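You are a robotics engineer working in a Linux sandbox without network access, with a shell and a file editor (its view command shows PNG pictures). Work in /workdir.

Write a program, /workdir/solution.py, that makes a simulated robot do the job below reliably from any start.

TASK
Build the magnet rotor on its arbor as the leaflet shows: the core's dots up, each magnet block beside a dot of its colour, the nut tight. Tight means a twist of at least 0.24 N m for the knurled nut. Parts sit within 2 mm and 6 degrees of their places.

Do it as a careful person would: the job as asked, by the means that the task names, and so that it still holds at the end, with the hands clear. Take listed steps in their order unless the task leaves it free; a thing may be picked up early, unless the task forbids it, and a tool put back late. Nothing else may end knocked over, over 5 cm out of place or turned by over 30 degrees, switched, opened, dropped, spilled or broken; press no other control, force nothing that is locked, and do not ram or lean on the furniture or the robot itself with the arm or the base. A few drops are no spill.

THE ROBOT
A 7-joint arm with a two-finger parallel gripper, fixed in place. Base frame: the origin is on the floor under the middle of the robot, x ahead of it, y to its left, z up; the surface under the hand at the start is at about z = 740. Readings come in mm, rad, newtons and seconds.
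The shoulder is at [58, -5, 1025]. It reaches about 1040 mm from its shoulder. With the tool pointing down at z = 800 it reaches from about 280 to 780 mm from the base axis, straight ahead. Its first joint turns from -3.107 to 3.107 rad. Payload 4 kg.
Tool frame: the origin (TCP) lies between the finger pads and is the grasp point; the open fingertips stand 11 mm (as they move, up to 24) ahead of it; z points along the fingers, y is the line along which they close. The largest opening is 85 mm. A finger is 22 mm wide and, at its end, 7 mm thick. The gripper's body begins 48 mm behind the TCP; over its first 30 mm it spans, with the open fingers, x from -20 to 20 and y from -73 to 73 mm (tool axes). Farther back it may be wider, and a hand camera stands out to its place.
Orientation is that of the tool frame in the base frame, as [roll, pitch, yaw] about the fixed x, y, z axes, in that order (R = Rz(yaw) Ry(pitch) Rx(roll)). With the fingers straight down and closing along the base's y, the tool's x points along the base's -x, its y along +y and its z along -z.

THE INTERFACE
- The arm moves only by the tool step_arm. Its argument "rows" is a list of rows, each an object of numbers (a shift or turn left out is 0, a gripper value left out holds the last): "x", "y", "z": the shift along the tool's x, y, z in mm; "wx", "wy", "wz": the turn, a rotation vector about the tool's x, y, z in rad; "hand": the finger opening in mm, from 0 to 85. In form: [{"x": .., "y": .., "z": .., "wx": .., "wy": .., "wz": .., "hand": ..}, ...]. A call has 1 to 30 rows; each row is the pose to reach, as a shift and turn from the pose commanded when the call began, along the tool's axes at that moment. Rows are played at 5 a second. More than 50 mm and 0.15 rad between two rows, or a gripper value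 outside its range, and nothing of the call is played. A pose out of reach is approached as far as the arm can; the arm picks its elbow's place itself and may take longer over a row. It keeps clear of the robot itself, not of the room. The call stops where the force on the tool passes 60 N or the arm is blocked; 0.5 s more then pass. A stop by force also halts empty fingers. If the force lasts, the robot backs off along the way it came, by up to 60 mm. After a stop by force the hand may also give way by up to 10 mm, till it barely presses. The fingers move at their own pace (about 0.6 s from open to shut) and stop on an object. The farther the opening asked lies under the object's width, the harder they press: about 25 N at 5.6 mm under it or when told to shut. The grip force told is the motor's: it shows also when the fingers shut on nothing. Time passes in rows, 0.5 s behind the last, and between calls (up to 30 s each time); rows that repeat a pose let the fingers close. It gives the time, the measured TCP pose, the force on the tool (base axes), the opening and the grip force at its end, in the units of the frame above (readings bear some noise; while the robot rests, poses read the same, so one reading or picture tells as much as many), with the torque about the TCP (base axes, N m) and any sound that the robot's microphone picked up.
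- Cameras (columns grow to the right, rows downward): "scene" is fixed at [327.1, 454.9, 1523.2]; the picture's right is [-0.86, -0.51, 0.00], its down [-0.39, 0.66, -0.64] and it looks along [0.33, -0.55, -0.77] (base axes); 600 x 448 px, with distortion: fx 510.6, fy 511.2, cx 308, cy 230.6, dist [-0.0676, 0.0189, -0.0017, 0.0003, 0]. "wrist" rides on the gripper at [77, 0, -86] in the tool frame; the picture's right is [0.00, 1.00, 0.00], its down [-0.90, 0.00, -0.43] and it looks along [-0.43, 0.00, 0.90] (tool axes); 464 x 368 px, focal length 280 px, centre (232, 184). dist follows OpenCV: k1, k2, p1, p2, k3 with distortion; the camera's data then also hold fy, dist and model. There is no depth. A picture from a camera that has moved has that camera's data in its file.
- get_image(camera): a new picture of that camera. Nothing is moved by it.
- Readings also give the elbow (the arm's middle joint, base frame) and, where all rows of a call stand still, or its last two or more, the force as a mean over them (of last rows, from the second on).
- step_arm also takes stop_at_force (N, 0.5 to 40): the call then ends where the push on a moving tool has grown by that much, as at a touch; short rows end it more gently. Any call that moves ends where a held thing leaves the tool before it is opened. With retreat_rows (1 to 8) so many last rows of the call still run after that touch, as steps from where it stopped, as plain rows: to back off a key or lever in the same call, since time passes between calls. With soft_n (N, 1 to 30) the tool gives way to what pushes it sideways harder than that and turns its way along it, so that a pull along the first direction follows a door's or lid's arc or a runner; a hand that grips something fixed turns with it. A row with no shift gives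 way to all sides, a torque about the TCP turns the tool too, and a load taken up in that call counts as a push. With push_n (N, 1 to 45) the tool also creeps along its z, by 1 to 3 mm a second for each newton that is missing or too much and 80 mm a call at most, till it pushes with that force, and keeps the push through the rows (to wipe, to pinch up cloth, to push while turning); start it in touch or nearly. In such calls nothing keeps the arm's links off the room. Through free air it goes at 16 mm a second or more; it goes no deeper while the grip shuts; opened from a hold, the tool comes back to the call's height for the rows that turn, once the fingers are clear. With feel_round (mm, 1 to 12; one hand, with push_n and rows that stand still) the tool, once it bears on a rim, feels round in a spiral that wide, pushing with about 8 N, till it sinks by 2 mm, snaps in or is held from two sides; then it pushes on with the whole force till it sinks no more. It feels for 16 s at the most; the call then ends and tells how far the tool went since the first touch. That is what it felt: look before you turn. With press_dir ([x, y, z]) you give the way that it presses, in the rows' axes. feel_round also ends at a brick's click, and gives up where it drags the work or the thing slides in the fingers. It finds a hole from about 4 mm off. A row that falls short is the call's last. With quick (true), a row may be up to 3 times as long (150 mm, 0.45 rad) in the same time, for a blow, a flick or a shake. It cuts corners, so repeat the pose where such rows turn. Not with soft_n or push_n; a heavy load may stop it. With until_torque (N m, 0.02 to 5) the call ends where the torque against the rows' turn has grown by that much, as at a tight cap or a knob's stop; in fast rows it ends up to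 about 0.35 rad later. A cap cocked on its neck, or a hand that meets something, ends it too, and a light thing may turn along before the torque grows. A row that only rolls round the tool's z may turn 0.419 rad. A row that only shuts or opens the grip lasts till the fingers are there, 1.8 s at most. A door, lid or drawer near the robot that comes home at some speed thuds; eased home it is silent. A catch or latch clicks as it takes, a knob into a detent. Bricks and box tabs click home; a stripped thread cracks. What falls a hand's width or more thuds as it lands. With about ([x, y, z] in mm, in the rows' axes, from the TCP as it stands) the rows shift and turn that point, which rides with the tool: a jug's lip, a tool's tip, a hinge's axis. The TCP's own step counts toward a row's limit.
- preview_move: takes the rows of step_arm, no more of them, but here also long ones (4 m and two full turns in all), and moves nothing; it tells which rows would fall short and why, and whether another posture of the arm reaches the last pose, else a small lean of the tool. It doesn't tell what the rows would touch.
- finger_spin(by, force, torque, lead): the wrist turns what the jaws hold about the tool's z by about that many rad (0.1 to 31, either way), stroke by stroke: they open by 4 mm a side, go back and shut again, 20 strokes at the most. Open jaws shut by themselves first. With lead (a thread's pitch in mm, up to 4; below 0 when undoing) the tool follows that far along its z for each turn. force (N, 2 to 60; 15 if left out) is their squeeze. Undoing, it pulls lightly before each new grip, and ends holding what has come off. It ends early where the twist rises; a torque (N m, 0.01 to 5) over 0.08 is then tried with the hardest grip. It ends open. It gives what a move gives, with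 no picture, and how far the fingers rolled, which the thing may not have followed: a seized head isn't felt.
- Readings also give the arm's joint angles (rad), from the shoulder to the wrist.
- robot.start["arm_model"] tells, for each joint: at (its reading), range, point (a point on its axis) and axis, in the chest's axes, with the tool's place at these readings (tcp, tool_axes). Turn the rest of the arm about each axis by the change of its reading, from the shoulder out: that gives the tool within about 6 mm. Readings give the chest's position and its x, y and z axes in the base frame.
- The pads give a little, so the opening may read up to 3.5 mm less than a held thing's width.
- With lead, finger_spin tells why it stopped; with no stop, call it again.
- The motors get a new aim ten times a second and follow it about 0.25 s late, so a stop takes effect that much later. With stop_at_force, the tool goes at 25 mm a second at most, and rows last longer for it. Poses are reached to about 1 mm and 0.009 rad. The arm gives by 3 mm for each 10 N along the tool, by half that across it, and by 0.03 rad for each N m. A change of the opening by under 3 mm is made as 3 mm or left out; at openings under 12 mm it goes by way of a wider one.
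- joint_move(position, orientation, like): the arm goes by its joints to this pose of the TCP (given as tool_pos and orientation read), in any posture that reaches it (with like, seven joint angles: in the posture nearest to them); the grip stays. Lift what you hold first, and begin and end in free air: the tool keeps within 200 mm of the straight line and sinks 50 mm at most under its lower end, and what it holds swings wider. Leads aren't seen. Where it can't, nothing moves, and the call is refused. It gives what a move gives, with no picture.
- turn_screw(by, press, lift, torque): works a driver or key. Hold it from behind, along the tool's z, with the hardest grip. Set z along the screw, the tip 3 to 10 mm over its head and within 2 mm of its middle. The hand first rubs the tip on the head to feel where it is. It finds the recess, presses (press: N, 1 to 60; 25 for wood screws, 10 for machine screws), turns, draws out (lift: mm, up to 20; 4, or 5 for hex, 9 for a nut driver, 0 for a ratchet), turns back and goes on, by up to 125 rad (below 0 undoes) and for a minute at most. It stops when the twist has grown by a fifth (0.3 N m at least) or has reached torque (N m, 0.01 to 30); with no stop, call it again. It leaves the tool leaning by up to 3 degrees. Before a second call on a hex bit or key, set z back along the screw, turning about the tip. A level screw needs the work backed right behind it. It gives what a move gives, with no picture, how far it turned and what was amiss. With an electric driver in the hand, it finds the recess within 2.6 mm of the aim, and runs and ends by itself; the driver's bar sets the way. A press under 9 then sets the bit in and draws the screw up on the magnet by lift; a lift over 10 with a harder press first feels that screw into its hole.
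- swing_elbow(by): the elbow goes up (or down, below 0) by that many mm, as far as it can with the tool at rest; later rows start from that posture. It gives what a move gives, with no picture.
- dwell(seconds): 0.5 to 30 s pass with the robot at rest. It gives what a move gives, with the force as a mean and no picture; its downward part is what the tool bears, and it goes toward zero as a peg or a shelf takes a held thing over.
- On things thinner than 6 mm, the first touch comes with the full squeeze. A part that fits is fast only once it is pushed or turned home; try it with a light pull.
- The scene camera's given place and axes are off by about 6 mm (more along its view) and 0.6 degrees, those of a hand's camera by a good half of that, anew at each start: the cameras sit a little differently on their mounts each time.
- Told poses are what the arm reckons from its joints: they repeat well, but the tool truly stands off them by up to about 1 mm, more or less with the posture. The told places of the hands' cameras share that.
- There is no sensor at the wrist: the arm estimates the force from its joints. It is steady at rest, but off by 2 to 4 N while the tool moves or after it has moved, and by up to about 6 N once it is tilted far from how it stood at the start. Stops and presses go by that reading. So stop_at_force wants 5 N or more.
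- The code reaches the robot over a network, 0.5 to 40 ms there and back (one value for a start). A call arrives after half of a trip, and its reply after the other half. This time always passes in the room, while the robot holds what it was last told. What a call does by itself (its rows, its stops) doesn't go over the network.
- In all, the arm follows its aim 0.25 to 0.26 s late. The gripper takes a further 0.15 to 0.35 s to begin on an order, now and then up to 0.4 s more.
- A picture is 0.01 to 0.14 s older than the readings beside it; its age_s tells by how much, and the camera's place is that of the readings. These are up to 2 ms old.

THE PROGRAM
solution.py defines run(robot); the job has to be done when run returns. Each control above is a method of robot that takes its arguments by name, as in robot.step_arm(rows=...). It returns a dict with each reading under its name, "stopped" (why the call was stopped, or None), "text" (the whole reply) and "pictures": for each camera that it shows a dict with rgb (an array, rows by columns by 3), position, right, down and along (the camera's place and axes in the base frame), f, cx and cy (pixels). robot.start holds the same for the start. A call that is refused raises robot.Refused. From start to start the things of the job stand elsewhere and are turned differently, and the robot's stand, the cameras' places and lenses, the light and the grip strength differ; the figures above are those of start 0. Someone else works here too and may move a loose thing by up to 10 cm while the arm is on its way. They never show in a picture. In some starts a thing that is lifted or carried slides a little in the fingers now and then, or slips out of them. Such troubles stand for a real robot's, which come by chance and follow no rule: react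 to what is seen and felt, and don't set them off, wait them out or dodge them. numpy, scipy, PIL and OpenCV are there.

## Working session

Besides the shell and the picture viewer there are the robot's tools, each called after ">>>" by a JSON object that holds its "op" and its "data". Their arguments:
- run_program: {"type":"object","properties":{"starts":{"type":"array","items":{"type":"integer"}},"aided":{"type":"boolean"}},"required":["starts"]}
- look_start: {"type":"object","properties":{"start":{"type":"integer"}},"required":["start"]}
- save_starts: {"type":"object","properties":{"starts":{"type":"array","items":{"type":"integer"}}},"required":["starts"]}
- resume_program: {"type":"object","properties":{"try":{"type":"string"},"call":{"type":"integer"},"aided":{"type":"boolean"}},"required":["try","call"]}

Start 0 reads:
t: 0.0
tool_pos: [456.8, -279.2, 1049.4]
orientation: [-3.14, 0.0, -3.142]
wrist_force: [0.0, 0.0, 0.0]
moment: [0.0, 0.0, 0.0]
finger_gap: 85.1
grip_force: 0.1
joint angles: [-0.305, 0.447, 0.501, 1.312, -0.209, 1.435, -2.347]
elbow: [234.1, -61.1, 1402.9]
chest position: [-0.1, 0.1, 1024.8]
chest axes: [[1.0, -0.0002, 0.0], [0.0002, 1.0, 0.0], [0.0, 0.0, 1.0]]
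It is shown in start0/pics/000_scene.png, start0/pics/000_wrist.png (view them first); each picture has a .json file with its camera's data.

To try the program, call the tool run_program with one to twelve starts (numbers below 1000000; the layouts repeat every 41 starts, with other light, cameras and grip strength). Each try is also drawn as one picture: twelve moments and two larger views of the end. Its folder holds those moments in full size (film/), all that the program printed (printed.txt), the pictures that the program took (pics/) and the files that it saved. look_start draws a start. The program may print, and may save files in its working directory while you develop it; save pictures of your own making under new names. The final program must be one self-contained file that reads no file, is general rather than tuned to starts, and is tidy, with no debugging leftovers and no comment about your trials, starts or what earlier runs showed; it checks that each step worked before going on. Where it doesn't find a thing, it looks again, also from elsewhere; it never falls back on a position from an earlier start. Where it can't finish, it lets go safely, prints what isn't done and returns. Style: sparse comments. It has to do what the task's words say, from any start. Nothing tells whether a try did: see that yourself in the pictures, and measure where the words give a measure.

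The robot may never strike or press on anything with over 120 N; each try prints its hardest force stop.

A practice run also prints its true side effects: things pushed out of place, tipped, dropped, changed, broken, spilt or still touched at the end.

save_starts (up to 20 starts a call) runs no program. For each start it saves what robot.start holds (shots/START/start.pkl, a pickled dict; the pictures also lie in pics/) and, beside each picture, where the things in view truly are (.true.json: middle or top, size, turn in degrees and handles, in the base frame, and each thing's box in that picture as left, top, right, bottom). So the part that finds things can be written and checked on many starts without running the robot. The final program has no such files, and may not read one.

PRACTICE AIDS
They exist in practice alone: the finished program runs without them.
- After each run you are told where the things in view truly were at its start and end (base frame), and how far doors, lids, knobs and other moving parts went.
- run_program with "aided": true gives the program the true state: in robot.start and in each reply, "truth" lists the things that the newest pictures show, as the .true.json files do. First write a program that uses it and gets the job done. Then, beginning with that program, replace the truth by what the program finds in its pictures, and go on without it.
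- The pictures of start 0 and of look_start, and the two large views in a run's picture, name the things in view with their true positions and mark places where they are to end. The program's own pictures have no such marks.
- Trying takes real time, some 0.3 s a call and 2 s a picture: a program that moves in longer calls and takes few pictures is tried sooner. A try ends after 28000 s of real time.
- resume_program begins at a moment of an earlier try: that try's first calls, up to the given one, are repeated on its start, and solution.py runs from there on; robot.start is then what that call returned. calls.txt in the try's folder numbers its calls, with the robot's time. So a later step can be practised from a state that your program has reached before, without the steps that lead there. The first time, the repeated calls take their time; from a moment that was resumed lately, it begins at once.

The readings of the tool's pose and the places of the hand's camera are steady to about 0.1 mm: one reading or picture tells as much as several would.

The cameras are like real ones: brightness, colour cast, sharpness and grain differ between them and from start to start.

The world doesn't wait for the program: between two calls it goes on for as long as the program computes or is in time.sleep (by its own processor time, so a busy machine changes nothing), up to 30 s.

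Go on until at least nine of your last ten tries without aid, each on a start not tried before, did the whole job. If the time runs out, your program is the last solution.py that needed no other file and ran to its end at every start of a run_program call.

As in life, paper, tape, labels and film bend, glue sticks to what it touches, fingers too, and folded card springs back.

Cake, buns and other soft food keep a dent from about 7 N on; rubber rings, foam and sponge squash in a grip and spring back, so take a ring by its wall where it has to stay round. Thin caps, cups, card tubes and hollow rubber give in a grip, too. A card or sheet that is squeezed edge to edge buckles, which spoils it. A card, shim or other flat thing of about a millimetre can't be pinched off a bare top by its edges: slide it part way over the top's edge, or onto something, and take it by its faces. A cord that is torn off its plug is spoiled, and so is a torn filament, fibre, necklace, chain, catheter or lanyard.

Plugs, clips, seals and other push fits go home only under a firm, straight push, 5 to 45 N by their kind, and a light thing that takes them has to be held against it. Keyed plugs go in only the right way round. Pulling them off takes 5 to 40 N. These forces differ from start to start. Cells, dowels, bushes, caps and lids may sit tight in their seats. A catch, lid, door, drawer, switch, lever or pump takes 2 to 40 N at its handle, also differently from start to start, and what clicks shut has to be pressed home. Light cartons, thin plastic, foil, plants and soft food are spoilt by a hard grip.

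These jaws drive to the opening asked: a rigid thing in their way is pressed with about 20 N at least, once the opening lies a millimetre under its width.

```bash
cd /workdir; ls -laR . | head -50; cat start0/pics/*.json; nproc; python3 -c "import cv2, scipy, numpy; print(cv2.__version__, scipy.__version__, numpy.__version__)"
```

```text
.:
total 16
drwxr-xr-x  4 agent agent 4096 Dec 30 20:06 .
drwxr-xr-x 22 root  root  4096 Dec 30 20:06 ..
drwxr-xr-x  2 agent agent 4096 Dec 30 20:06 pics
drwxr-xr-x  3 agent agent 4096 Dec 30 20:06 start0

./pics:
total 8
drwxr-xr-x 2 agent agent 4096 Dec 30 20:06 .
drwxr-xr-x 4 agent agent 4096 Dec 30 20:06 ..

./start0:
total 12
drwxr-xr-x 3 agent agent 4096 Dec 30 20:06 .
drwxr-xr-x 4 agent agent 4096 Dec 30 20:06 ..
drwxr-xr-x 2 agent agent 4096 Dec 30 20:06 pics

./start0/pics:
total 616
drwxr-xr-x 2 agent agent   4096 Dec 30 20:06 .
drwxr-xr-x 3 agent agent   4096 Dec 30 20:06 ..
-rw-r--r-- 1 agent agent    275 Jan  1  1970 000_scene.json
-rw-r--r-- 1 agent agent 402656 Jan  1  1970 000_scene.png
-rw-r--r-- 1 agent agent    194 Jan  1  1970 000_wrist.json
-rw-r--r-- 1 agent agent 205157 Jan  1  1970 000_wrist.png
{"position": [327.1, 454.9, 1523.2], "right": [-0.8588, -0.5123, 0.0], "down": [-0.3925, 0.658, -0.6426], "along": [0.3292, -0.5519, -0.7662], "f": 510.6, "cx": 308.0, "cy": 230.6, "fy": 511.2, "dist": [-0.0676, 0.0189, -0.0017, 0.0003, 0], "model": "radial", "age_s": 0.061}{"position": [379.4, -278.1, 1134.6], "right": [-0.0017, 1.0, -0.0023], "down": [0.903, 0.0025, 0.4297], "along": [0.4297, -0.0015, -0.903], "f": 279.5, "cx": 232.0, "cy": 184.0, "age_s": 0.032}2
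4.12.0 1.16.1 2.3.5
```

View /workdir/start0/pics/000_scene.png

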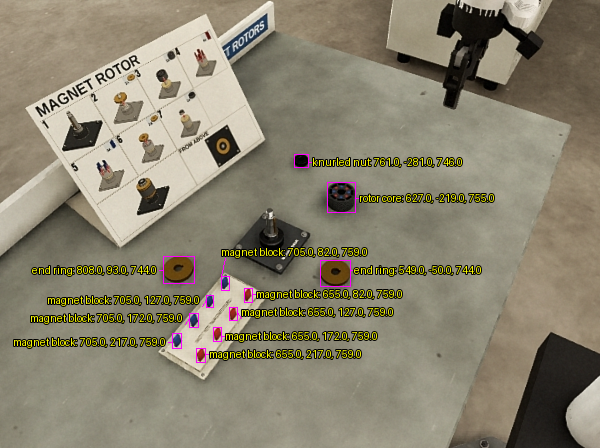

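View /workdir/start0/pics/000_wrist.png

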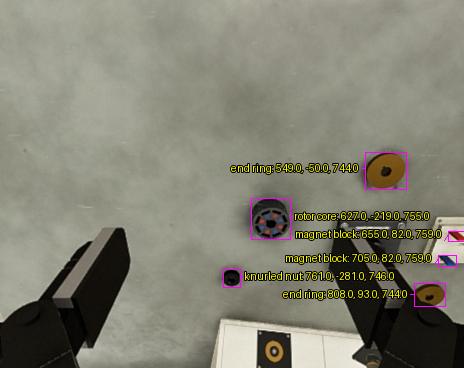

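>>> {"op": "save_starts", "data": {"starts": [0,1,2,3,4,5,6,7,8,9,10,11,12,13,14,15,16,17,18,19]}}

```text
shots/0: start.pkl, pics/000_scene.true.json, pics/000_wrist.true.json
shots/1: start.pkl, pics/000_scene.true.json, pics/000_wrist.true.json
shots/2: start.pkl, pics/000_scene.true.json, pics/000_wrist.true.json
shots/3: start.pkl, pics/000_scene.true.json, pics/000_wrist.true.json
shots/4: start.pkl, pics/000_scene.true.json, pics/000_wrist.true.json
shots/5: start.pkl, pics/000_scene.true.json, pics/000_wrist.true.json
shots/6: start.pkl, pics/000_scene.true.json, pics/000_wrist.true.json
shots/7: start.pkl, pics/000_scene.true.json, pics/000_wrist.true.json
shots/8: start.pkl, pics/000_scene.true.json, pics/000_wrist.true.json
shots/9: start.pkl, pics/000_scene.true.json, pics/000_wrist.true.json
shots/10: start.pkl, pics/000_scene.true.json, pics/000_wrist.true.json
shots/11: start.pkl, pics/000_scene.true.json, pics/000_wrist.true.json
shots/12: start.pkl, pics/000_scene.true.json, pics/000_wrist.true.json
shots/13: start.pkl, pics/000_scene.true.json, pics/000_wrist.true.json
shots/14: start.pkl, pics/000_scene.true.json, pics/000_wrist.true.json
shots/15: start.pkl, pics/000_scene.true.json, pics/000_wrist.true.json
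shots/16: start.pkl, pics/000_scene.true.json, pics/000_wrist.true.json
shots/17: start.pkl, pics/000_scene.true.json, pics/000_wrist.true.json
shots/18: start.pkl, pics/000_scene.true.json, pics/000_wrist.true.json
shots/19: start.pkl, pics/000_scene.true.json, pics/000_wrist.true.json
```

```bash
cd /workdir; ls -R shots/0; cat shots/0/pics/*.true.json; python3 -c "
import pickle
d=pickle.load(open('shots/0/start.pkl','rb'))
for k,v in d.items():
    if k!='pictures': print(k,v)
print({k:{a:(b if a!='rgb' else b.shape) for a,b in v.items()} for k,v in d['pictures'].items()})
"
```

```text
shots/0:
pics
start.pkl

shots/0/pics:
000_scene.json
000_scene.png
000_scene.true.json
000_wrist.json
000_wrist.png
000_wrist.true.json
{"time_s": 0.0, "things": [{"name": "rotor core", "centre": [627.0, -219.0, 755.0], "size": [58.0, 58.0, 30.0], "yaw": -132.0, "tilt": 0, "foot_top_z": [740.0, 770.0], "box": [327, 182, 355, 212]}, {"name": "end ring", "centre": [808.0, 93.0, 744.0], "size": [55.0, 55.0, 8.0], "yaw": -124.0, "tilt": 0, "foot_top_z": [740.0, 748.0], "box": [163, 256, 194, 283]}, {"name": "end ring", "centre": [549.0, -50.0, 744.0], "size": [55.0, 55.0, 8.0], "yaw": -145.0, "tilt": 0, "foot_top_z": [740.0, 748.0], "box": [320, 260, 350, 286]}, {"name": "magnet block", "centre": [655.0, 217.0, 759.0], "size": [5.0, 14.0, 30.0], "yaw": 0.0, "tilt": 0, "foot_top_z": [744.0, 774.0], "box": [196, 348, 205, 362]}, {"name": "magnet block", "centre": [705.0, 217.0, 759.0], "size": [5.0, 14.0, 30.0], "yaw": 0.0, "tilt": 0, "foot_top_z": [744.0, 774.0], "box": [172, 333, 181, 348]}, {"name": "magnet block", "centre": [655.0, 172.0, 759.0], "size": [5.0, 14.0, 30.0], "yaw": 0.0, "tilt": 0, "foot_top_z": [744.0, 774.0], "box": [213, 327, 221, 341]}, {"name": "magnet block", "centre":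 [705.0, 172.0, 759.0], "size": [5.0, 14.0, 30.0], "yaw": 0.0, "tilt": 0, "foot_top_z": [744.0, 774.0], "box": [189, 313, 198, 327]}, {"name": "magnet block", "centre": [655.0, 127.0, 759.0], "size": [5.0, 14.0, 30.0], "yaw": 0.0, "tilt": 0, "foot_top_z": [744.0, 774.0], "box": [229, 307, 237, 320]}, {"name": "magnet block", "centre": [705.0, 127.0, 759.0], "size": [5.0, 14.0, 30.0], "yaw": 0.0, "tilt": 0, "foot_top_z": [744.0, 774.0], "box": [206, 295, 213, 307]}, {"name": "magnet block", "centre": [655.0, 82.0, 759.0], "size": [5.0, 14.0, 30.0], "yaw": 0.0, "tilt": 0, "foot_top_z": [744.0, 774.0], "box": [244, 288, 252, 302]}, {"name": "magnet block", "centre": [705.0, 82.0, 759.0], "size": [5.0, 14.0, 30.0], "yaw": 0.0, "tilt": 0, "foot_top_z": [744.0, 774.0], "box": [221, 276, 229, 290]}, {"name": "knurled nut", "centre": [761.0, -281.0, 746.0], "size": [31.0, 31.0, 12.0], "yaw": -38.0, "tilt": 0, "foot_top_z": [740.0, 752.0], "box": [294, 154, 308, 167]}]}{"time_s": 0.0, "things": [{"name": "rotor core", "centre": [627.0, -219.0, 755.0], "size": [58.0, 58.0, 30.0], "yaw": -132.0, "tilt": 0, "foot_top_z": [740.0, 770.0], "box": [251, 198, 290, 239]}, {"name": "end ring", "centre": [808.0, 93.0, 744.0], "size": [55.0, 55.0, 8.0], "yaw": -124.0, "tilt": 0, "foot_top_z": [740.0, 748.0], "box": [414, 283, 445, 306]}, {"name": "end ring", "centre": [549.0, -50.0, 744.0], "size": [55.0, 55.0, 8.0], "yaw": -145.0, "tilt": 0, "foot_top_z": [740.0, 748.0], "box": [365, 152, 406, 189]}, {"name": "magnet block", "centre": [655.0, 217.0, 759.0], "size": [5.0, 14.0, 30.0], "yaw": 0.0, "tilt": 0, "foot_top_z": [744.0, 774.0]}, {"name": "magnet block", "centre": [705.0, 217.0, 759.0], "size": [5.0, 14.0, 30.0], "yaw": 0.0, "tilt": 0, "foot_top_z": [744.0, 774.0]}, {"name": "magnet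 block", "centre": [655.0, 172.0, 759.0], "size": [5.0, 14.0, 30.0], "yaw": 0.0, "tilt": 0, "foot_top_z": [744.0, 774.0]}, {"name": "magnet block", "centre": [705.0, 172.0, 759.0], "size": [5.0, 14.0, 30.0], "yaw": 0.0, "tilt": 0, "foot_top_z": [744.0, 774.0]}, {"name": "magnet block", "centre": [655.0, 127.0, 759.0], "size": [5.0, 14.0, 30.0], "yaw": 0.0, "tilt": 0, "foot_top_z": [744.0, 774.0]}, {"name": "magnet block", "centre": [705.0, 127.0, 759.0], "size": [5.0, 14.0, 30.0], "yaw": 0.0, "tilt": 0, "foot_top_z": [744.0, 774.0]}, {"name": "magnet block", "centre": [655.0, 82.0, 759.0], "size": [5.0, 14.0, 30.0], "yaw": 0.0, "tilt": 0, "foot_top_z": [744.0, 774.0], "box": [448, 231, 464, 241]}, {"name": "magnet block", "centre": [705.0, 82.0, 759.0], "size": [5.0, 14.0, 30.0], "yaw": 0.0, "tilt": 0, "foot_top_z": [744.0, 774.0], "box": [438, 255, 456, 266]}, {"name": "knurled nut", "centre": [761.0, -281.0, 746.0], "size": [31.0, 31.0, 12.0], "yaw": -38.0, "tilt": 0, "foot_top_z": [740.0, 752.0], "box": [223, 269, 240, 287]}]}stopped None
text t: 0.0
tool_pos: [456.8, -279.2, 1049.4]
orientation: [-3.14, 0.0, -3.142]
wrist_force: [0.0, 0.0, 0.0]
moment: [0.0, 0.0, 0.0]
finger_gap: 85.1
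grip_force: 0.1
joint angles: [-0.305, 0.447, 0.501, 1.312, -0.209, 1.435, -2.347]
elbow: [234.1, -61.1, 1402.9]
chest position: [-0.1, 0.1, 1024.8]
chest axes: [[1.0, -0.0002, 0.0], [0.0002, 1.0, 0.0], [0.0, 0.0, 1.0]]
t 0.0
tool_pos [456.8, -279.2, 1049.4]
orientation [-3.14, 0.0, -3.142]
wrist_force [0.0, 0.0, 0.0]
moment [0.0, 0.0, 0.0]
finger_gap 85.1
grip_force 0.1
joint angles [-0.305, 0.447, 0.501, 1.312, -0.209, 1.435, -2.347]
elbow [234.1, -61.1, 1402.9]
chest position [-0.1, 0.1, 1024.8]
chest axes [[1.0, -0.0002, 0.0], [0.0002, 1.0, 0.0], [0.0, 0.0, 1.0]]
arm_model {'at': [-0.30578, 0.44698, 0.50161, 1.31249, -0.20996, 1.43396, -2.34712], 'range': [[-3.05433, 3.05433], [-2.19911, 2.19911], [-3.05433, 3.05433], [0.03491, 2.53073], [-3.05433, 3.05433], [-2.04204, 2.04204], [-3.05433, 3.05433]], 'point': [[60.0, 0.0, -128.4], [58.4, -5.1, 0.0], [143.2, -38.6, 189.7], [234.2, -61.4, 378.1], [383.2, -204.2, 348.4], [456.9, -279.0, 334.0], [456.9, -279.1, 166.6]], 'axis': [[0.0, 0.0, 1.0], [0.301, 0.9536, 0.0], [-0.4122, 0.1301, -0.9018], [0.6774, 0.7056, -0.2078], [-0.6944, 0.7067, 0.136], [0.7132, 0.701, -0.0014], [0.0007, 0.0013, 1.0]], 'slides': [False, False, False, False, False, False, False], 'tcp': [456.8, -279.3, 24.5], 'tool_axes': [[-1.0, -0.0005, 0.0007], [-0.0005, 1.0, -0.0013], [-0.0007, -0.0013, -1.0]]}
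{'scene': {'position': array([ 327.1,  454.9, 1523.2]), 'right': array([-0.8588, -0.5123,  0.    ]), 'down': array([-0.3925,  0.658 , -0.6426]), 'along': array([ 0.3292, -0.5519, -0.7662]), 'f': 510.6, 'cx': 308.0, 'cy': 230.6, 'fy': 511.2, 'dist': array([-0.0676,  0.0189, -0.0017,  0.0003,  0.    ]), 'model': 'radial', 'age_s': 0.061, 'rgb': (448, 600, 3)}, 'wrist': {'position': array([ 379.4, -278.1, 1134.6]), 'right': array([-0.0017,  1.    , -0.0023]), 'down': array([0.903 , 0.0025, 0.4297]), 'along': array([ 0.4297, -0.0015, -0.903 ]), 'f': 279.5, 'cx': 232.0, 'cy': 184.0, 'age_s': 0.032, 'rgb': (368, 464, 3)}}
```

```bash
cd /workdir; python3 -c "
from PIL import Image
import numpy as np
im=Image.open('shots/0/pics/000_scene.png'); im.crop((20,10,280,260)).resize((1300,1250),Image.LANCZOS).save('pics/leaf0.png')
W=Image.new('RGB',(1800,448*3))
for i in range(9):
    W.paste(Image.open(f'shots/{i+1}/pics/000_scene.png'),((i%3)*600,(i//3)*448))
W.save('pics/m1.png')
"
python3 - <<'E'
import json,pickle
for s in range(20):
    d=pickle.load(open(f'/workdir/shots/{s}/start.pkl','rb'))
    t=json.load(open(f'/workdir/shots/{s}/pics/000_scene.true.json'))
    print(s,d['tool_pos'],d['orientation'],d['chest position'],d['pictures']['scene']['position'],d['pictures']['wrist']['f'])
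    for th in t['things']:
        if th['name']!='magnet block': print('    ',th['name'],th['centre'],th['size'],th['yaw'],th['tilt'])
    print('    ',[(th['centre'],th['yaw']) for th in t['things'] if th['name']=='magnet block'], [th['size'] for th in t['things'] if th['name']=='magnet block'][:1])
E
```

```text
0 [456.8, -279.2, 1049.4] [-3.14, 0.0, -3.142] [-0.1, 0.1, 1024.8] [ 327.1  454.9 1523.2] 279.5
     rotor core [627.0, -219.0, 755.0] [58.0, 58.0, 30.0] -132.0 0
     end ring [808.0, 93.0, 744.0] [55.0, 55.0, 8.0] -124.0 0
     end ring [549.0, -50.0, 744.0] [55.0, 55.0, 8.0] -145.0 0
     knurled nut [761.0, -281.0, 746.0] [31.0, 31.0, 12.0] -38.0 0
     [([655.0, 217.0, 759.0], 0.0), ([705.0, 217.0, 759.0], 0.0), ([655.0, 172.0, 759.0], 0.0), ([705.0, 172.0, 759.0], 0.0), ([655.0, 127.0, 759.0], 0.0), ([705.0, 127.0, 759.0], 0.0), ([655.0, 82.0, 759.0], 0.0), ([705.0, 82.0, 759.0], 0.0)] [[5.0, 14.0, 30.0]]
1 [457.9, -248.3, 1072.3] [-3.142, 0.0, -3.142] [-0.0, -0.0, 1025.0] [ 910.5 -501.8 1562.7] 279.5
     rotor core [535.0, 367.0, 755.0] [58.0, 58.0, 30.0] 139.0 0
     end ring [817.0, 88.0, 744.0] [55.0, 55.0, 8.0] -116.0 0
     end ring [805.0, 296.0, 744.0] [55.0, 55.0, 8.0] -3.0 0
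     knurled nut [657.0, 499.0, 746.0] [31.0, 31.0, 12.0] -79.0 0
     [([695.0, -17.0, 759.0], -180.0), ([645.0, -17.0, 759.0], -180.0), ([695.0, 28.0, 759.0], -180.0), ([645.0, 28.0, 759.0], -180.0), ([695.0, 73.0, 759.0], -180.0), ([645.0, 73.0, 759.0], -180.0), ([695.0, 118.0, 759.0], -180.0), ([645.0, 118.0, 759.0], -180.0)] [[5.0, 14.0, 30.0]]
2 [266.9, 264.6, 1114.7] [3.141, -0.002, 3.14] [0.1, 0.1, 1024.9] [  78.   689.3 1340.9] 279.5
     rotor core [652.0, -31.0, 755.0] [58.0, 58.0, 30.0] -88.0 0
     end ring [824.0, 258.0, 744.0] [55.0, 55.0, 8.0] 73.0 0
     end ring [797.0, 84.0, 744.0] [55.0, 55.0, 8.0] -33.0 0
     knurled nut [790.0, -10.0, 746.0] [31.0, 31.0, 12.0] 48.0 0
     [([655.0, 367.0, 759.0], 0.0), ([705.0, 367.0, 759.0], 0.0), ([655.0, 322.0, 759.0], 0.0), ([705.0, 322.0, 759.0], 0.0), ([655.0, 277.0, 759.0], 0.0), ([705.0, 277.0, 759.0], 0.0), ([655.0, 232.0, 759.0], 0.0), ([705.0, 232.0, 759.0], 0.0)] [[5.0, 14.0, 30.0]]
3 [344.8, 304.1, 1071.8] [3.14, 0.0, 3.141] [-0.0, -0.2, 1024.7] [ 486.9  552.8 1598.6] 279.5
     rotor core [765.0, 5.0, 755.0] [58.0, 58.0, 30.0] -147.0 0
     end ring [537.0, -62.0, 744.0] [55.0, 55.0, 8.0] 111.0 0
     end ring [685.0, -216.0, 744.0] [55.0, 55.0, 8.0] -154.0 0
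     knurled nut [771.0, -200.0, 746.0] [31.0, 31.0, 12.0] 4.0 0
     [([605.0, 318.0, 759.0], 0.0), ([655.0, 318.0, 759.0], 0.0), ([605.0, 273.0, 759.0], 0.0), ([655.0, 273.0, 759.0], 0.0), ([605.0, 228.0, 759.0], 0.0), ([655.0, 228.0, 759.0], 0.0), ([605.0, 183.0, 759.0], 0.0), ([655.0, 183.0, 759.0], 0.0)] [[5.0, 14.0, 30.0]]
4 [457.2, 50.0, 1083.6] [-3.141, 0.0, 3.14] [-0.1, 0.0, 1024.8] [ 369.9  629.7 1419.6] 279.5
     rotor core [747.0, -106.0, 755.0] [58.0, 58.0, 30.0] 39.0 0
     end ring [597.0, -301.0, 744.0] [55.0, 55.0, 8.0] -104.0 0
     end ring [604.0, -178.0, 744.0] [55.0, 55.0, 8.0] 105.0 0
     knurled nut [744.0, -344.0, 746.0] [31.0, 31.0, 12.0] 126.0 0
     [([605.0, 267.0, 759.0], 0.0), ([655.0, 267.0, 759.0], 0.0), ([605.0, 222.0, 759.0], 0.0), ([655.0, 222.0, 759.0], 0.0), ([605.0, 177.0, 759.0], 0.0), ([655.0, 177.0, 759.0], 0.0), ([605.0, 132.0, 759.0], 0.0), ([655.0, 132.0, 759.0], 0.0)] [[5.0, 14.0, 30.0]]
5 [402.6, -222.2, 1088.6] [-3.141, 0.0, -3.14] [0.2, -0.1, 1024.8] [ 430.7 -572.8 1442.1] 279.5
     rotor core [704.0, -156.0, 755.0] [58.0, 58.0, 30.0] 134.0 0
     end ring [753.0, 83.0, 744.0] [55.0, 55.0, 8.0] -106.0 0
     end ring [586.0, -75.0, 744.0] [55.0, 55.0, 8.0] -56.0 0
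     knurled nut [527.0, -166.0, 746.0] [31.0, 31.0, 12.0] 162.0 0
     [([605.0, 317.0, 759.0], 0.0), ([655.0, 317.0, 759.0], 0.0), ([605.0, 272.0, 759.0], 0.0), ([655.0, 272.0, 759.0], 0.0), ([605.0, 227.0, 759.0], 0.0), ([655.0, 227.0, 759.0], 0.0), ([605.0, 182.0, 759.0], 0.0), ([655.0, 182.0, 759.0], 0.0)] [[5.0, 14.0, 30.0]]
6 [497.8, -219.2, 1064.2] [-3.14, 0.002, 3.141] [0.1, -0.1, 1024.8] [ 245.   959.8 1519. ] 279.5
     rotor core [665.0, -139.0, 755.0] [58.0, 58.0, 30.0] -110.0 0
     end ring [440.0, 97.0, 744.0] [55.0, 55.0, 8.0] -146.0 0
     end ring [521.0, -175.0, 744.0] [55.0, 55.0, 8.0] -15.0 0
     knurled nut [738.0, -290.0, 746.0] [31.0, 31.0, 12.0] -139.0 0
     [([605.0, 268.0, 759.0], 0.0), ([655.0, 268.0, 759.0], 0.0), ([605.0, 223.0, 759.0], 0.0), ([655.0, 223.0, 759.0], 0.0), ([605.0, 178.0, 759.0], 0.0), ([655.0, 178.0, 759.0], 0.0), ([605.0, 133.0, 759.0], 0.0), ([655.0, 133.0, 759.0], 0.0)] [[5.0, 14.0, 30.0]]
7 [398.4, -229.6, 1129.3] [-3.141, 0.0, -3.141] [0.0, -0.1, 1024.7] [ 439.7 -530.5 1520.7] 279.5
     rotor core [663.0, -163.0, 755.0] [58.0, 58.0, 30.0] -12.0 0
     end ring [462.0, -7.0, 744.0] [55.0, 55.0, 8.0] 43.0 0
     end ring [754.0, 83.0, 744.0] [55.0, 55.0, 8.0] 177.0 0
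     knurled nut [542.0, -198.0, 746.0] [31.0, 31.0, 12.0] 95.0 0
     [([605.0, 267.0, 759.0], 0.0), ([655.0, 267.0, 759.0], 0.0), ([605.0, 222.0, 759.0], 0.0), ([655.0, 222.0, 759.0], 0.0), ([605.0, 177.0, 759.0], 0.0), ([655.0, 177.0, 759.0], 0.0), ([605.0, 132.0, 759.0], 0.0), ([655.0, 132.0, 759.0], 0.0)] [[5.0, 14.0, 30.0]]
8 [443.4, 120.8, 1099.7] [-3.142, 0.0, 3.138] [0.2, 0.1, 1025.0] [ 110.4 -621.  1841.4] 279.5
     rotor core [721.0, -141.0, 755.0] [58.0, 58.0, 30.0] -24.0 0
     end ring [498.0, -256.0, 744.0] [55.0, 55.0, 8.0] 75.0 0
     end ring [452.0, -4.0, 744.0] [55.0, 55.0, 8.0] -138.0 0
     knurled nut [720.0, -267.0, 746.0] [31.0, 31.0, 12.0] 110.0 0
     [([605.0, 317.0, 759.0], 0.0), ([655.0, 317.0, 759.0], 0.0), ([605.0, 272.0, 759.0], 0.0), ([655.0, 272.0, 759.0], 0.0), ([605.0, 227.0, 759.0], 0.0), ([655.0, 227.0, 759.0], 0.0), ([605.0, 182.0, 759.0], 0.0), ([655.0, 182.0, 759.0], 0.0)] [[5.0, 14.0, 30.0]]
9 [291.4, 355.2, 1084.7] [-3.141, 0.0, -3.141] [-0.0, -0.1, 1025.0] [ 337.5  602.4 1585. ] 279.5
     rotor core [600.0, -12.0, 755.0] [58.0, 58.0, 30.0] -96.0 0
     end ring [731.0, -33.0, 744.0] [55.0, 55.0, 8.0] 156.0 0
     end ring [505.0, -102.0, 744.0] [55.0, 55.0, 8.0] -104.0 0
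     knurled nut [699.0, -136.0, 746.0] [31.0, 31.0, 12.0] 65.0 0
     [([605.0, 368.0, 759.0], 0.0), ([655.0, 368.0, 759.0], 0.0), ([605.0, 323.0, 759.0], 0.0), ([655.0, 323.0, 759.0], 0.0), ([605.0, 278.0, 759.0], 0.0), ([655.0, 278.0, 759.0], 0.0), ([605.0, 233.0, 759.0], 0.0), ([655.0, 233.0, 759.0], 0.0)] [[5.0, 14.0, 30.0]]
10 [340.2, 310.1, 1101.8] [3.138, 0.0, 3.142] [-0.1, -0.1, 1024.6] [ 257.  -569.4 1358.7] 279.5
     rotor core [618.0, -18.0, 755.0] [58.0, 58.0, 30.0] 150.0 0
     end ring [724.0, -23.0, 744.0] [55.0, 55.0, 8.0] 120.0 0
     end ring [507.0, -181.0, 744.0] [55.0, 55.0, 8.0] -84.0 0
     knurled nut [824.0, -149.0, 746.0] [31.0, 31.0, 12.0] -79.0 0
     [([605.0, 367.0, 759.0], 0.0), ([655.0, 367.0, 759.0], 0.0), ([605.0, 322.0, 759.0], 0.0), ([655.0, 322.0, 759.0], 0.0), ([605.0, 277.0, 759.0], 0.0), ([655.0, 277.0, 759.0], 0.0), ([605.0, 232.0, 759.0], 0.0), ([655.0, 232.0, 759.0], 0.0)] [[5.0, 14.0, 30.0]]
11 [432.8, 160.3, 1127.1] [-3.142, 0.0, -3.14] [-0.0, 0.1, 1024.9] [ 937.9 -398.5 1460.2] 279.5
     rotor core [549.0, 430.0, 755.0] [58.0, 58.0, 30.0] 28.0 0
     end ring [803.0, 213.0, 744.0] [55.0, 55.0, 8.0] -6.0 0
     end ring [717.0, 429.0, 744.0] [55.0, 55.0, 8.0] -28.0 0
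     knurled nut [432.0, 527.0, 746.0] [31.0, 31.0, 12.0] 16.0 0
     leaflet [465.0, 150.0, 873.0] [420.0, 193.0, 265.0] 90.0 0
     [([695.0, -17.0, 759.0], -180.0), ([645.0, -17.0, 759.0], -180.0), ([695.0, 28.0, 759.0], -180.0), ([645.0, 28.0, 759.0], -180.0), ([695.0, 73.0, 759.0], -180.0), ([645.0, 73.0, 759.0], -180.0), ([695.0, 118.0, 759.0], -180.0), ([645.0, 118.0, 759.0], -180.0)] [[5.0, 14.0, 30.0]]
12 [450.4, 303.9, 1055.5] [3.14, 0.0, 3.141] [0.0, 0.1, 1024.9] [ 223.8 -662.2 1482.7] 279.5
     rotor core [727.0, -214.0, 755.0] [58.0, 58.0, 30.0] -100.0 0
     end ring [773.0, -400.0, 744.0] [55.0, 55.0, 8.0] -139.0 0
     end ring [782.0, -54.0, 744.0] [55.0, 55.0, 8.0] 149.0 0
     knurled nut [755.0, -136.0, 746.0] [31.0, 31.0, 12.0] 58.0 0
     [([655.0, 217.0, 759.0], 0.0), ([705.0, 217.0, 759.0], 0.0), ([655.0, 172.0, 759.0], 0.0), ([705.0, 172.0, 759.0], 0.0), ([655.0, 127.0, 759.0], 0.0), ([705.0, 127.0, 759.0], 0.0), ([655.0, 82.0, 759.0], 0.0), ([705.0, 82.0, 759.0], 0.0)] [[5.0, 14.0, 30.0]]
13 [455.2, -64.2, 1116.4] [3.14, 0.0, 3.14] [0.2, -0.0, 1024.9] [ 433.7  633.6 1522.5] 279.5
     rotor core [748.0, -90.0, 755.0] [58.0, 58.0, 30.0] -75.0 0
     end ring [508.0, 212.0, 744.0] [55.0, 55.0, 8.0] -154.0 0
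     end ring [719.0, -180.0, 744.0] [55.0, 55.0, 8.0] -15.0 0
     knurled nut [620.0, -205.0, 746.0] [31.0, 31.0, 12.0] 164.0 0
     [([605.0, 367.0, 759.0], 0.0), ([655.0, 367.0, 759.0], 0.0), ([605.0, 322.0, 759.0], 0.0), ([655.0, 322.0, 759.0], 0.0), ([605.0, 277.0, 759.0], 0.0), ([655.0, 277.0, 759.0], 0.0), ([605.0, 232.0, 759.0], 0.0), ([655.0, 232.0, 759.0], 0.0)] [[5.0, 14.0, 30.0]]
14 [448.4, 101.9, 1094.8] [3.14, -0.002, 3.14] [-0.1, -0.2, 1024.7] [ 411.   528.4 1598.7] 279.5
     rotor core [669.0, -63.0, 755.0] [58.0, 58.0, 30.0] 91.0 0
     end ring [726.0, 39.0, 744.0] [55.0, 55.0, 8.0] 114.0 0
     end ring [531.0, -102.0, 744.0] [55.0, 55.0, 8.0] -153.0 0
     knurled nut [744.0, -187.0, 746.0] [31.0, 31.0, 12.0] 52.0 0
     [([605.0, 317.0, 759.0], 0.0), ([655.0, 317.0, 759.0], 0.0), ([605.0, 272.0, 759.0], 0.0), ([655.0, 272.0, 759.0], 0.0), ([605.0, 227.0, 759.0], 0.0), ([655.0, 227.0, 759.0], 0.0), ([605.0, 182.0, 759.0], 0.0), ([655.0, 182.0, 759.0], 0.0)] [[5.0, 14.0, 30.0]]
15 [457.1, -50.8, 1088.5] [-3.141, 0.002, 3.14] [0.1, -0.1, 1024.8] [ 364.   477.4 1602.8] 279.5
     rotor core [730.0, -46.0, 755.0] [58.0, 58.0, 30.0] -123.0 0
     end ring [823.0, 12.0, 744.0] [55.0, 55.0, 8.0] -169.0 0
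     end ring [583.0, 33.0, 744.0] [55.0, 55.0, 8.0] 58.0 0
     knurled nut [803.0, -178.0, 746.0] [31.0, 31.0, 12.0] -64.0 0
     [([655.0, 367.0, 759.0], 0.0), ([705.0, 367.0, 759.0], 0.0), ([655.0, 322.0, 759.0], 0.0), ([705.0, 322.0, 759.0], 0.0), ([655.0, 277.0, 759.0], 0.0), ([705.0, 277.0, 759.0], 0.0), ([655.0, 232.0, 759.0], 0.0), ([705.0, 232.0, 759.0], 0.0)] [[5.0, 14.0, 30.0]]
16 [377.1, -0.6, 1125.2] [3.142, 0.002, 3.138] [0.0, 0.0, 1024.9] [ 511.9  603.8 1561. ] 279.5
     rotor core [591.0, -137.0, 755.0] [58.0, 58.0, 30.0] 5.0 0
     end ring [811.0, -237.0, 744.0] [55.0, 55.0, 8.0] -7.0 0
     end ring [527.0, -295.0, 744.0] [55.0, 55.0, 8.0] -85.0 0
     knurled nut [617.0, -272.0, 746.0] [31.0, 31.0, 12.0] -121.0 0
     [([605.0, 268.0, 759.0], 0.0), ([655.0, 268.0, 759.0], 0.0), ([605.0, 223.0, 759.0], 0.0), ([655.0, 223.0, 759.0], 0.0), ([605.0, 178.0, 759.0], 0.0), ([655.0, 178.0, 759.0], 0.0), ([605.0, 133.0, 759.0], 0.0), ([655.0, 133.0, 759.0], 0.0)] [[5.0, 14.0, 30.0]]
17 [524.7, 142.2, 1082.0] [-3.14, 0.002, 3.142] [0.2, -0.1, 1024.8] [ 202.4 -572.1 1447.7] 279.5
     rotor core [640.0, -225.0, 755.0] [58.0, 58.0, 30.0] -87.0 0
     end ring [551.0, 30.0, 744.0] [55.0, 55.0, 8.0] 120.0 0
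     end ring [546.0, -364.0, 744.0] [55.0, 55.0, 8.0] 117.0 0
     knurled nut [756.0, -378.0, 746.0] [31.0, 31.0, 12.0] 18.0 0
     [([655.0, 167.0, 759.0], 0.0), ([705.0, 167.0, 759.0], 0.0), ([655.0, 122.0, 759.0], 0.0), ([705.0, 122.0, 759.0], 0.0), ([655.0, 77.0, 759.0], 0.0), ([705.0, 77.0, 759.0], 0.0), ([655.0, 32.0, 759.0], 0.0), ([705.0, 32.0, 759.0], 0.0)] [[5.0, 14.0, 30.0]]
18 [440.1, -131.8, 1047.5] [3.14, 0.0, 3.14] [0.0, 0.0, 1024.8] [ 462.   605.3 1544.5] 279.5
     rotor core [711.0, -93.0, 755.0] [58.0, 58.0, 30.0] -125.0 0
     end ring [509.0, 89.0, 744.0] [55.0, 55.0, 8.0] -21.0 0
     end ring [435.0, -98.0, 744.0] [55.0, 55.0, 8.0] 85.0 0
     knurled nut [735.0, -200.0, 746.0] [31.0, 31.0, 12.0] 51.0 0
     [([605.0, 317.0, 759.0], 0.0), ([655.0, 317.0, 759.0], 0.0), ([605.0, 272.0, 759.0], 0.0), ([655.0, 272.0, 759.0], 0.0), ([605.0, 227.0, 759.0], 0.0), ([655.0, 227.0, 759.0], 0.0), ([605.0, 182.0, 759.0], 0.0), ([655.0, 182.0, 759.0], 0.0)] [[5.0, 14.0, 30.0]]
19 [425.5, 115.1, 1104.0] [-3.14, 0.0, -3.14] [0.2, 0.0, 1024.7] [ 416.4  483.9 1570.2] 279.5
     rotor core [649.0, -184.0, 755.0] [58.0, 58.0, 30.0] 44.0 0
     end ring [376.0, -131.0, 744.0] [55.0, 55.0, 8.0] -149.0 0
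     end ring [756.0, 33.0, 744.0] [55.0, 55.0, 8.0] 180.0 0
     knurled nut [656.0, -303.0, 746.0] [31.0, 31.0, 12.0] -154.0 0
     [([605.0, 267.0, 759.0], 0.0), ([655.0, 267.0, 759.0], 0.0), ([605.0, 222.0, 759.0], 0.0), ([655.0, 222.0, 759.0], 0.0), ([605.0, 177.0, 759.0], 0.0), ([655.0, 177.0, 759.0], 0.0), ([605.0, 132.0, 759.0], 0.0), ([655.0, 132.0, 759.0], 0.0)] [[5.0, 14.0, 30.0]]
```

View /workdir/pics/leaf0.png

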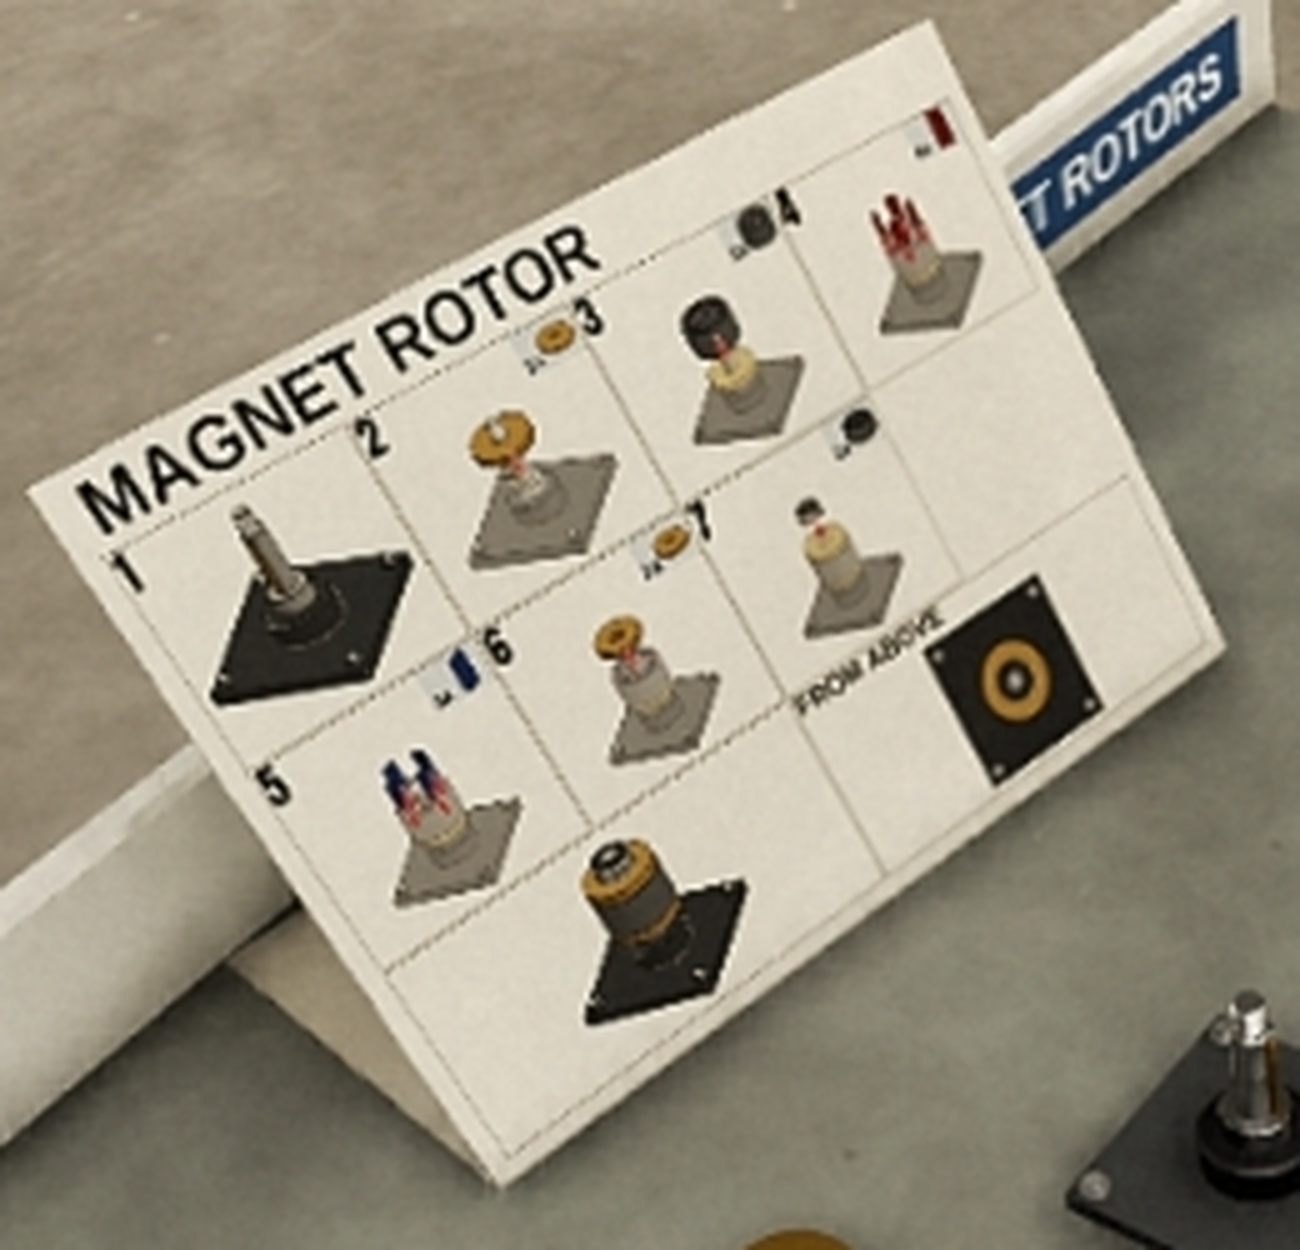

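View /workdir/pics/m1.png

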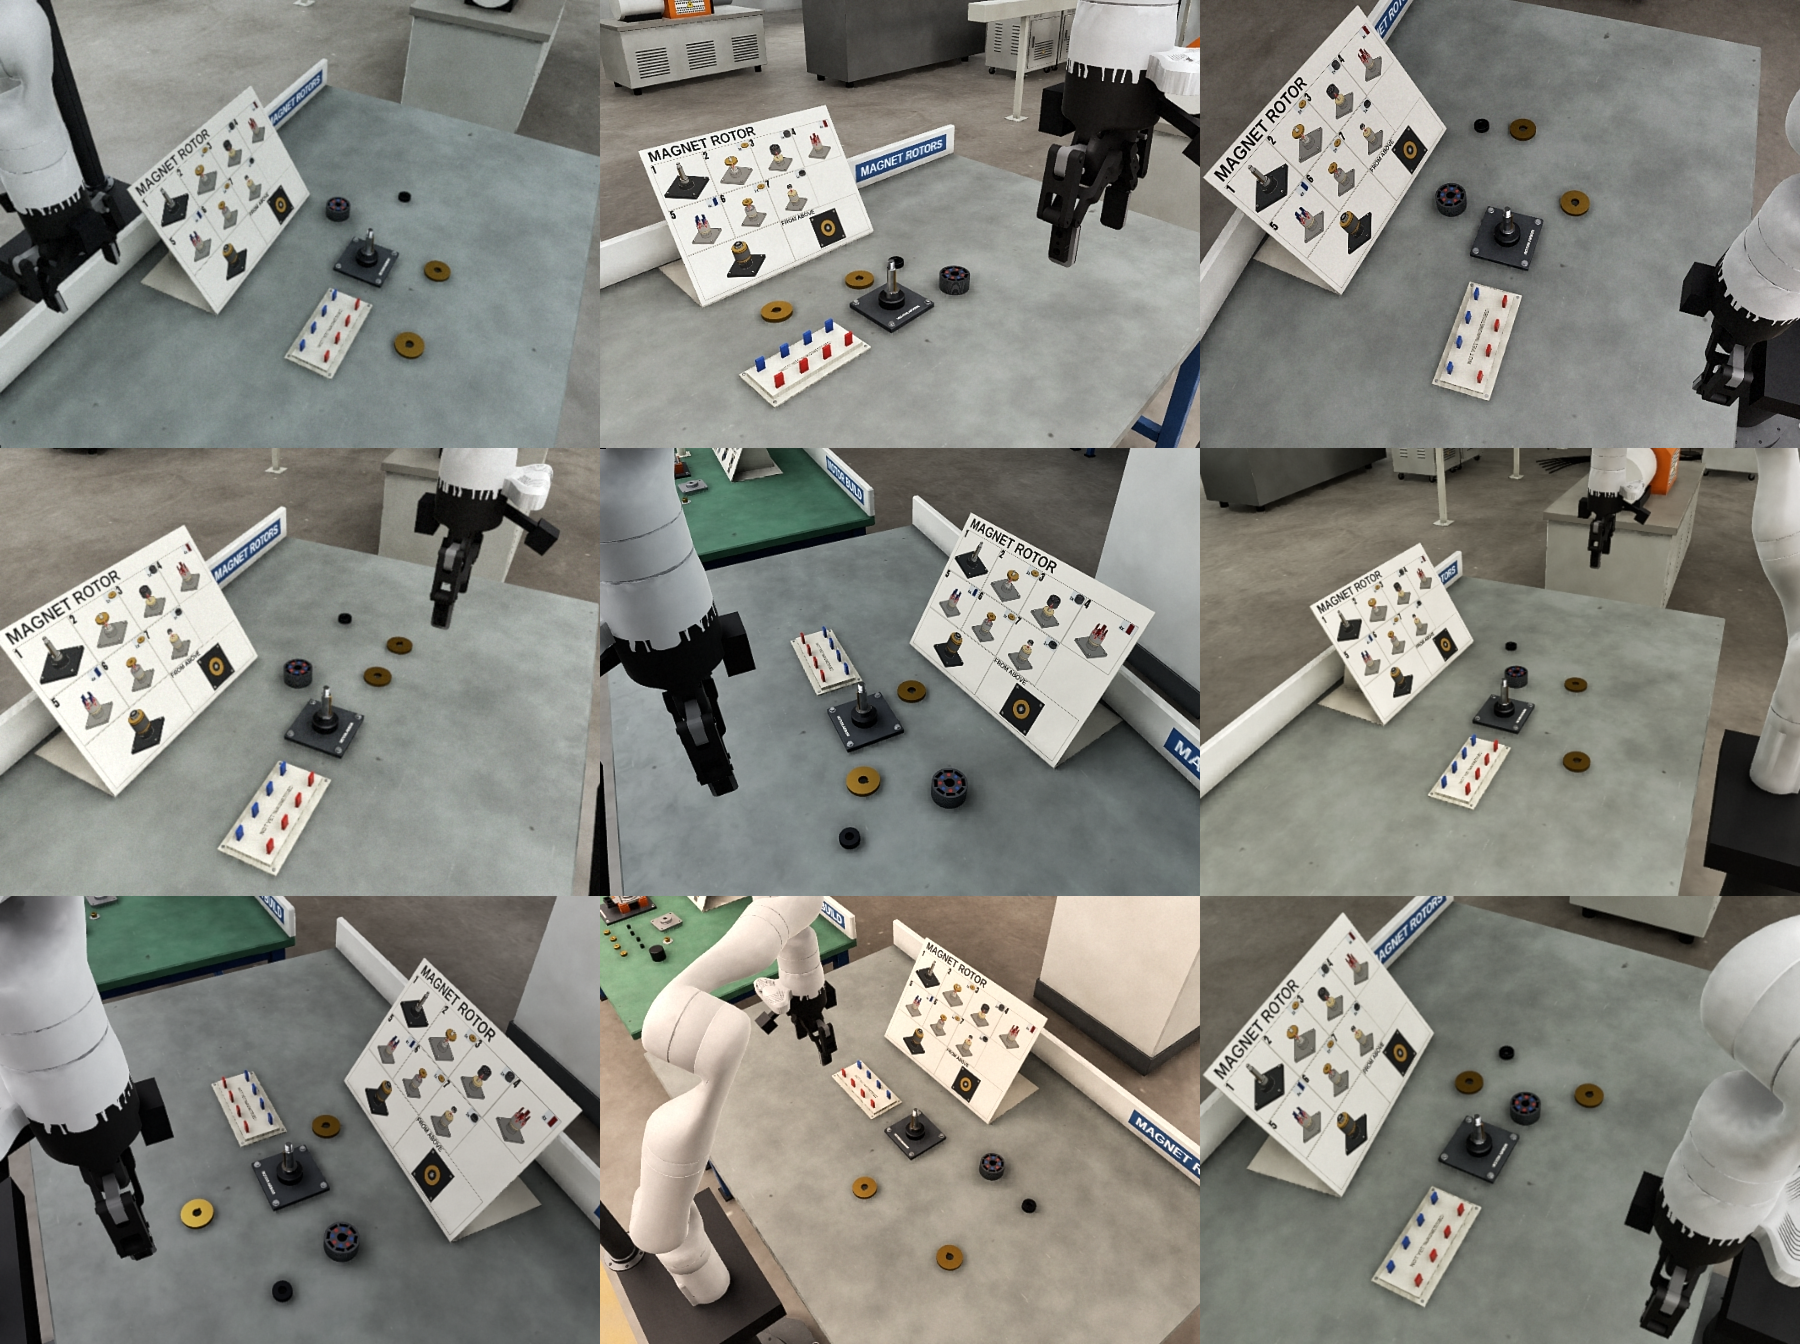

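>>> {"op": "save_starts", "data": {"starts": [20,21,22,23,24,25,26,27,28,29,30,31,32,33,34,35,36,37,38,39]}}

```text
shots/20: start.pkl, pics/000_scene.true.json, pics/000_wrist.true.json
shots/21: start.pkl, pics/000_scene.true.json, pics/000_wrist.true.json
shots/22: start.pkl, pics/000_scene.true.json, pics/000_wrist.true.json
shots/23: start.pkl, pics/000_scene.true.json, pics/000_wrist.true.json
shots/24: start.pkl, pics/000_scene.true.json, pics/000_wrist.true.json
shots/25: start.pkl, pics/000_scene.true.json, pics/000_wrist.true.json
shots/26: start.pkl, pics/000_scene.true.json, pics/000_wrist.true.json
shots/27: start.pkl, pics/000_scene.true.json, pics/000_wrist.true.json
shots/28: start.pkl, pics/000_scene.true.json, pics/000_wrist.true.json
shots/29: start.pkl, pics/000_scene.true.json, pics/000_wrist.true.json
shots/30: start.pkl, pics/000_scene.true.json, pics/000_wrist.true.json
shots/31: start.pkl, pics/000_scene.true.json, pics/000_wrist.true.json
shots/32: start.pkl, pics/000_scene.true.json, pics/000_wrist.true.json
shots/33: start.pkl, pics/000_scene.true.json, pics/000_wrist.true.json
shots/34: start.pkl, pics/000_scene.true.json, pics/000_wrist.true.json
shots/35: start.pkl, pics/000_scene.true.json, pics/000_wrist.true.json
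shots/36: start.pkl, pics/000_scene.true.json, pics/000_wrist.true.json
shots/37: start.pkl, pics/000_scene.true.json, pics/000_wrist.true.json
shots/38: start.pkl, pics/000_scene.true.json, pics/000_wrist.true.json
shots/39: start.pkl, pics/000_scene.true.json, pics/000_wrist.true.json
```

>>> {"op": "look_start", "data": {"start": 1}}

```text
t: 0.0
tool_pos: [457.9, -248.3, 1072.3]
orientation: [-3.142, 0.0, -3.142]
wrist_force: [0.0, 0.0, 0.0]
moment: [0.0, 0.0, 0.0]
finger_gap: 85.2
grip_force: 0.0
joint angles: [-0.15, 0.417, 0.653, 1.312, -0.25, 1.492, -2.36]
elbow: [230.8, -33.0, 1408.1]
chest position: [-0.0, -0.0, 1025.0]
chest axes: [[1.0, 0.0004, 0.0], [-0.0004, 1.0, 0.0], [0.0, 0.0, 1.0]]
pictures: runs/003_start1/pics/000_scene.png, runs/003_start1/pics/000_wrist.png
```

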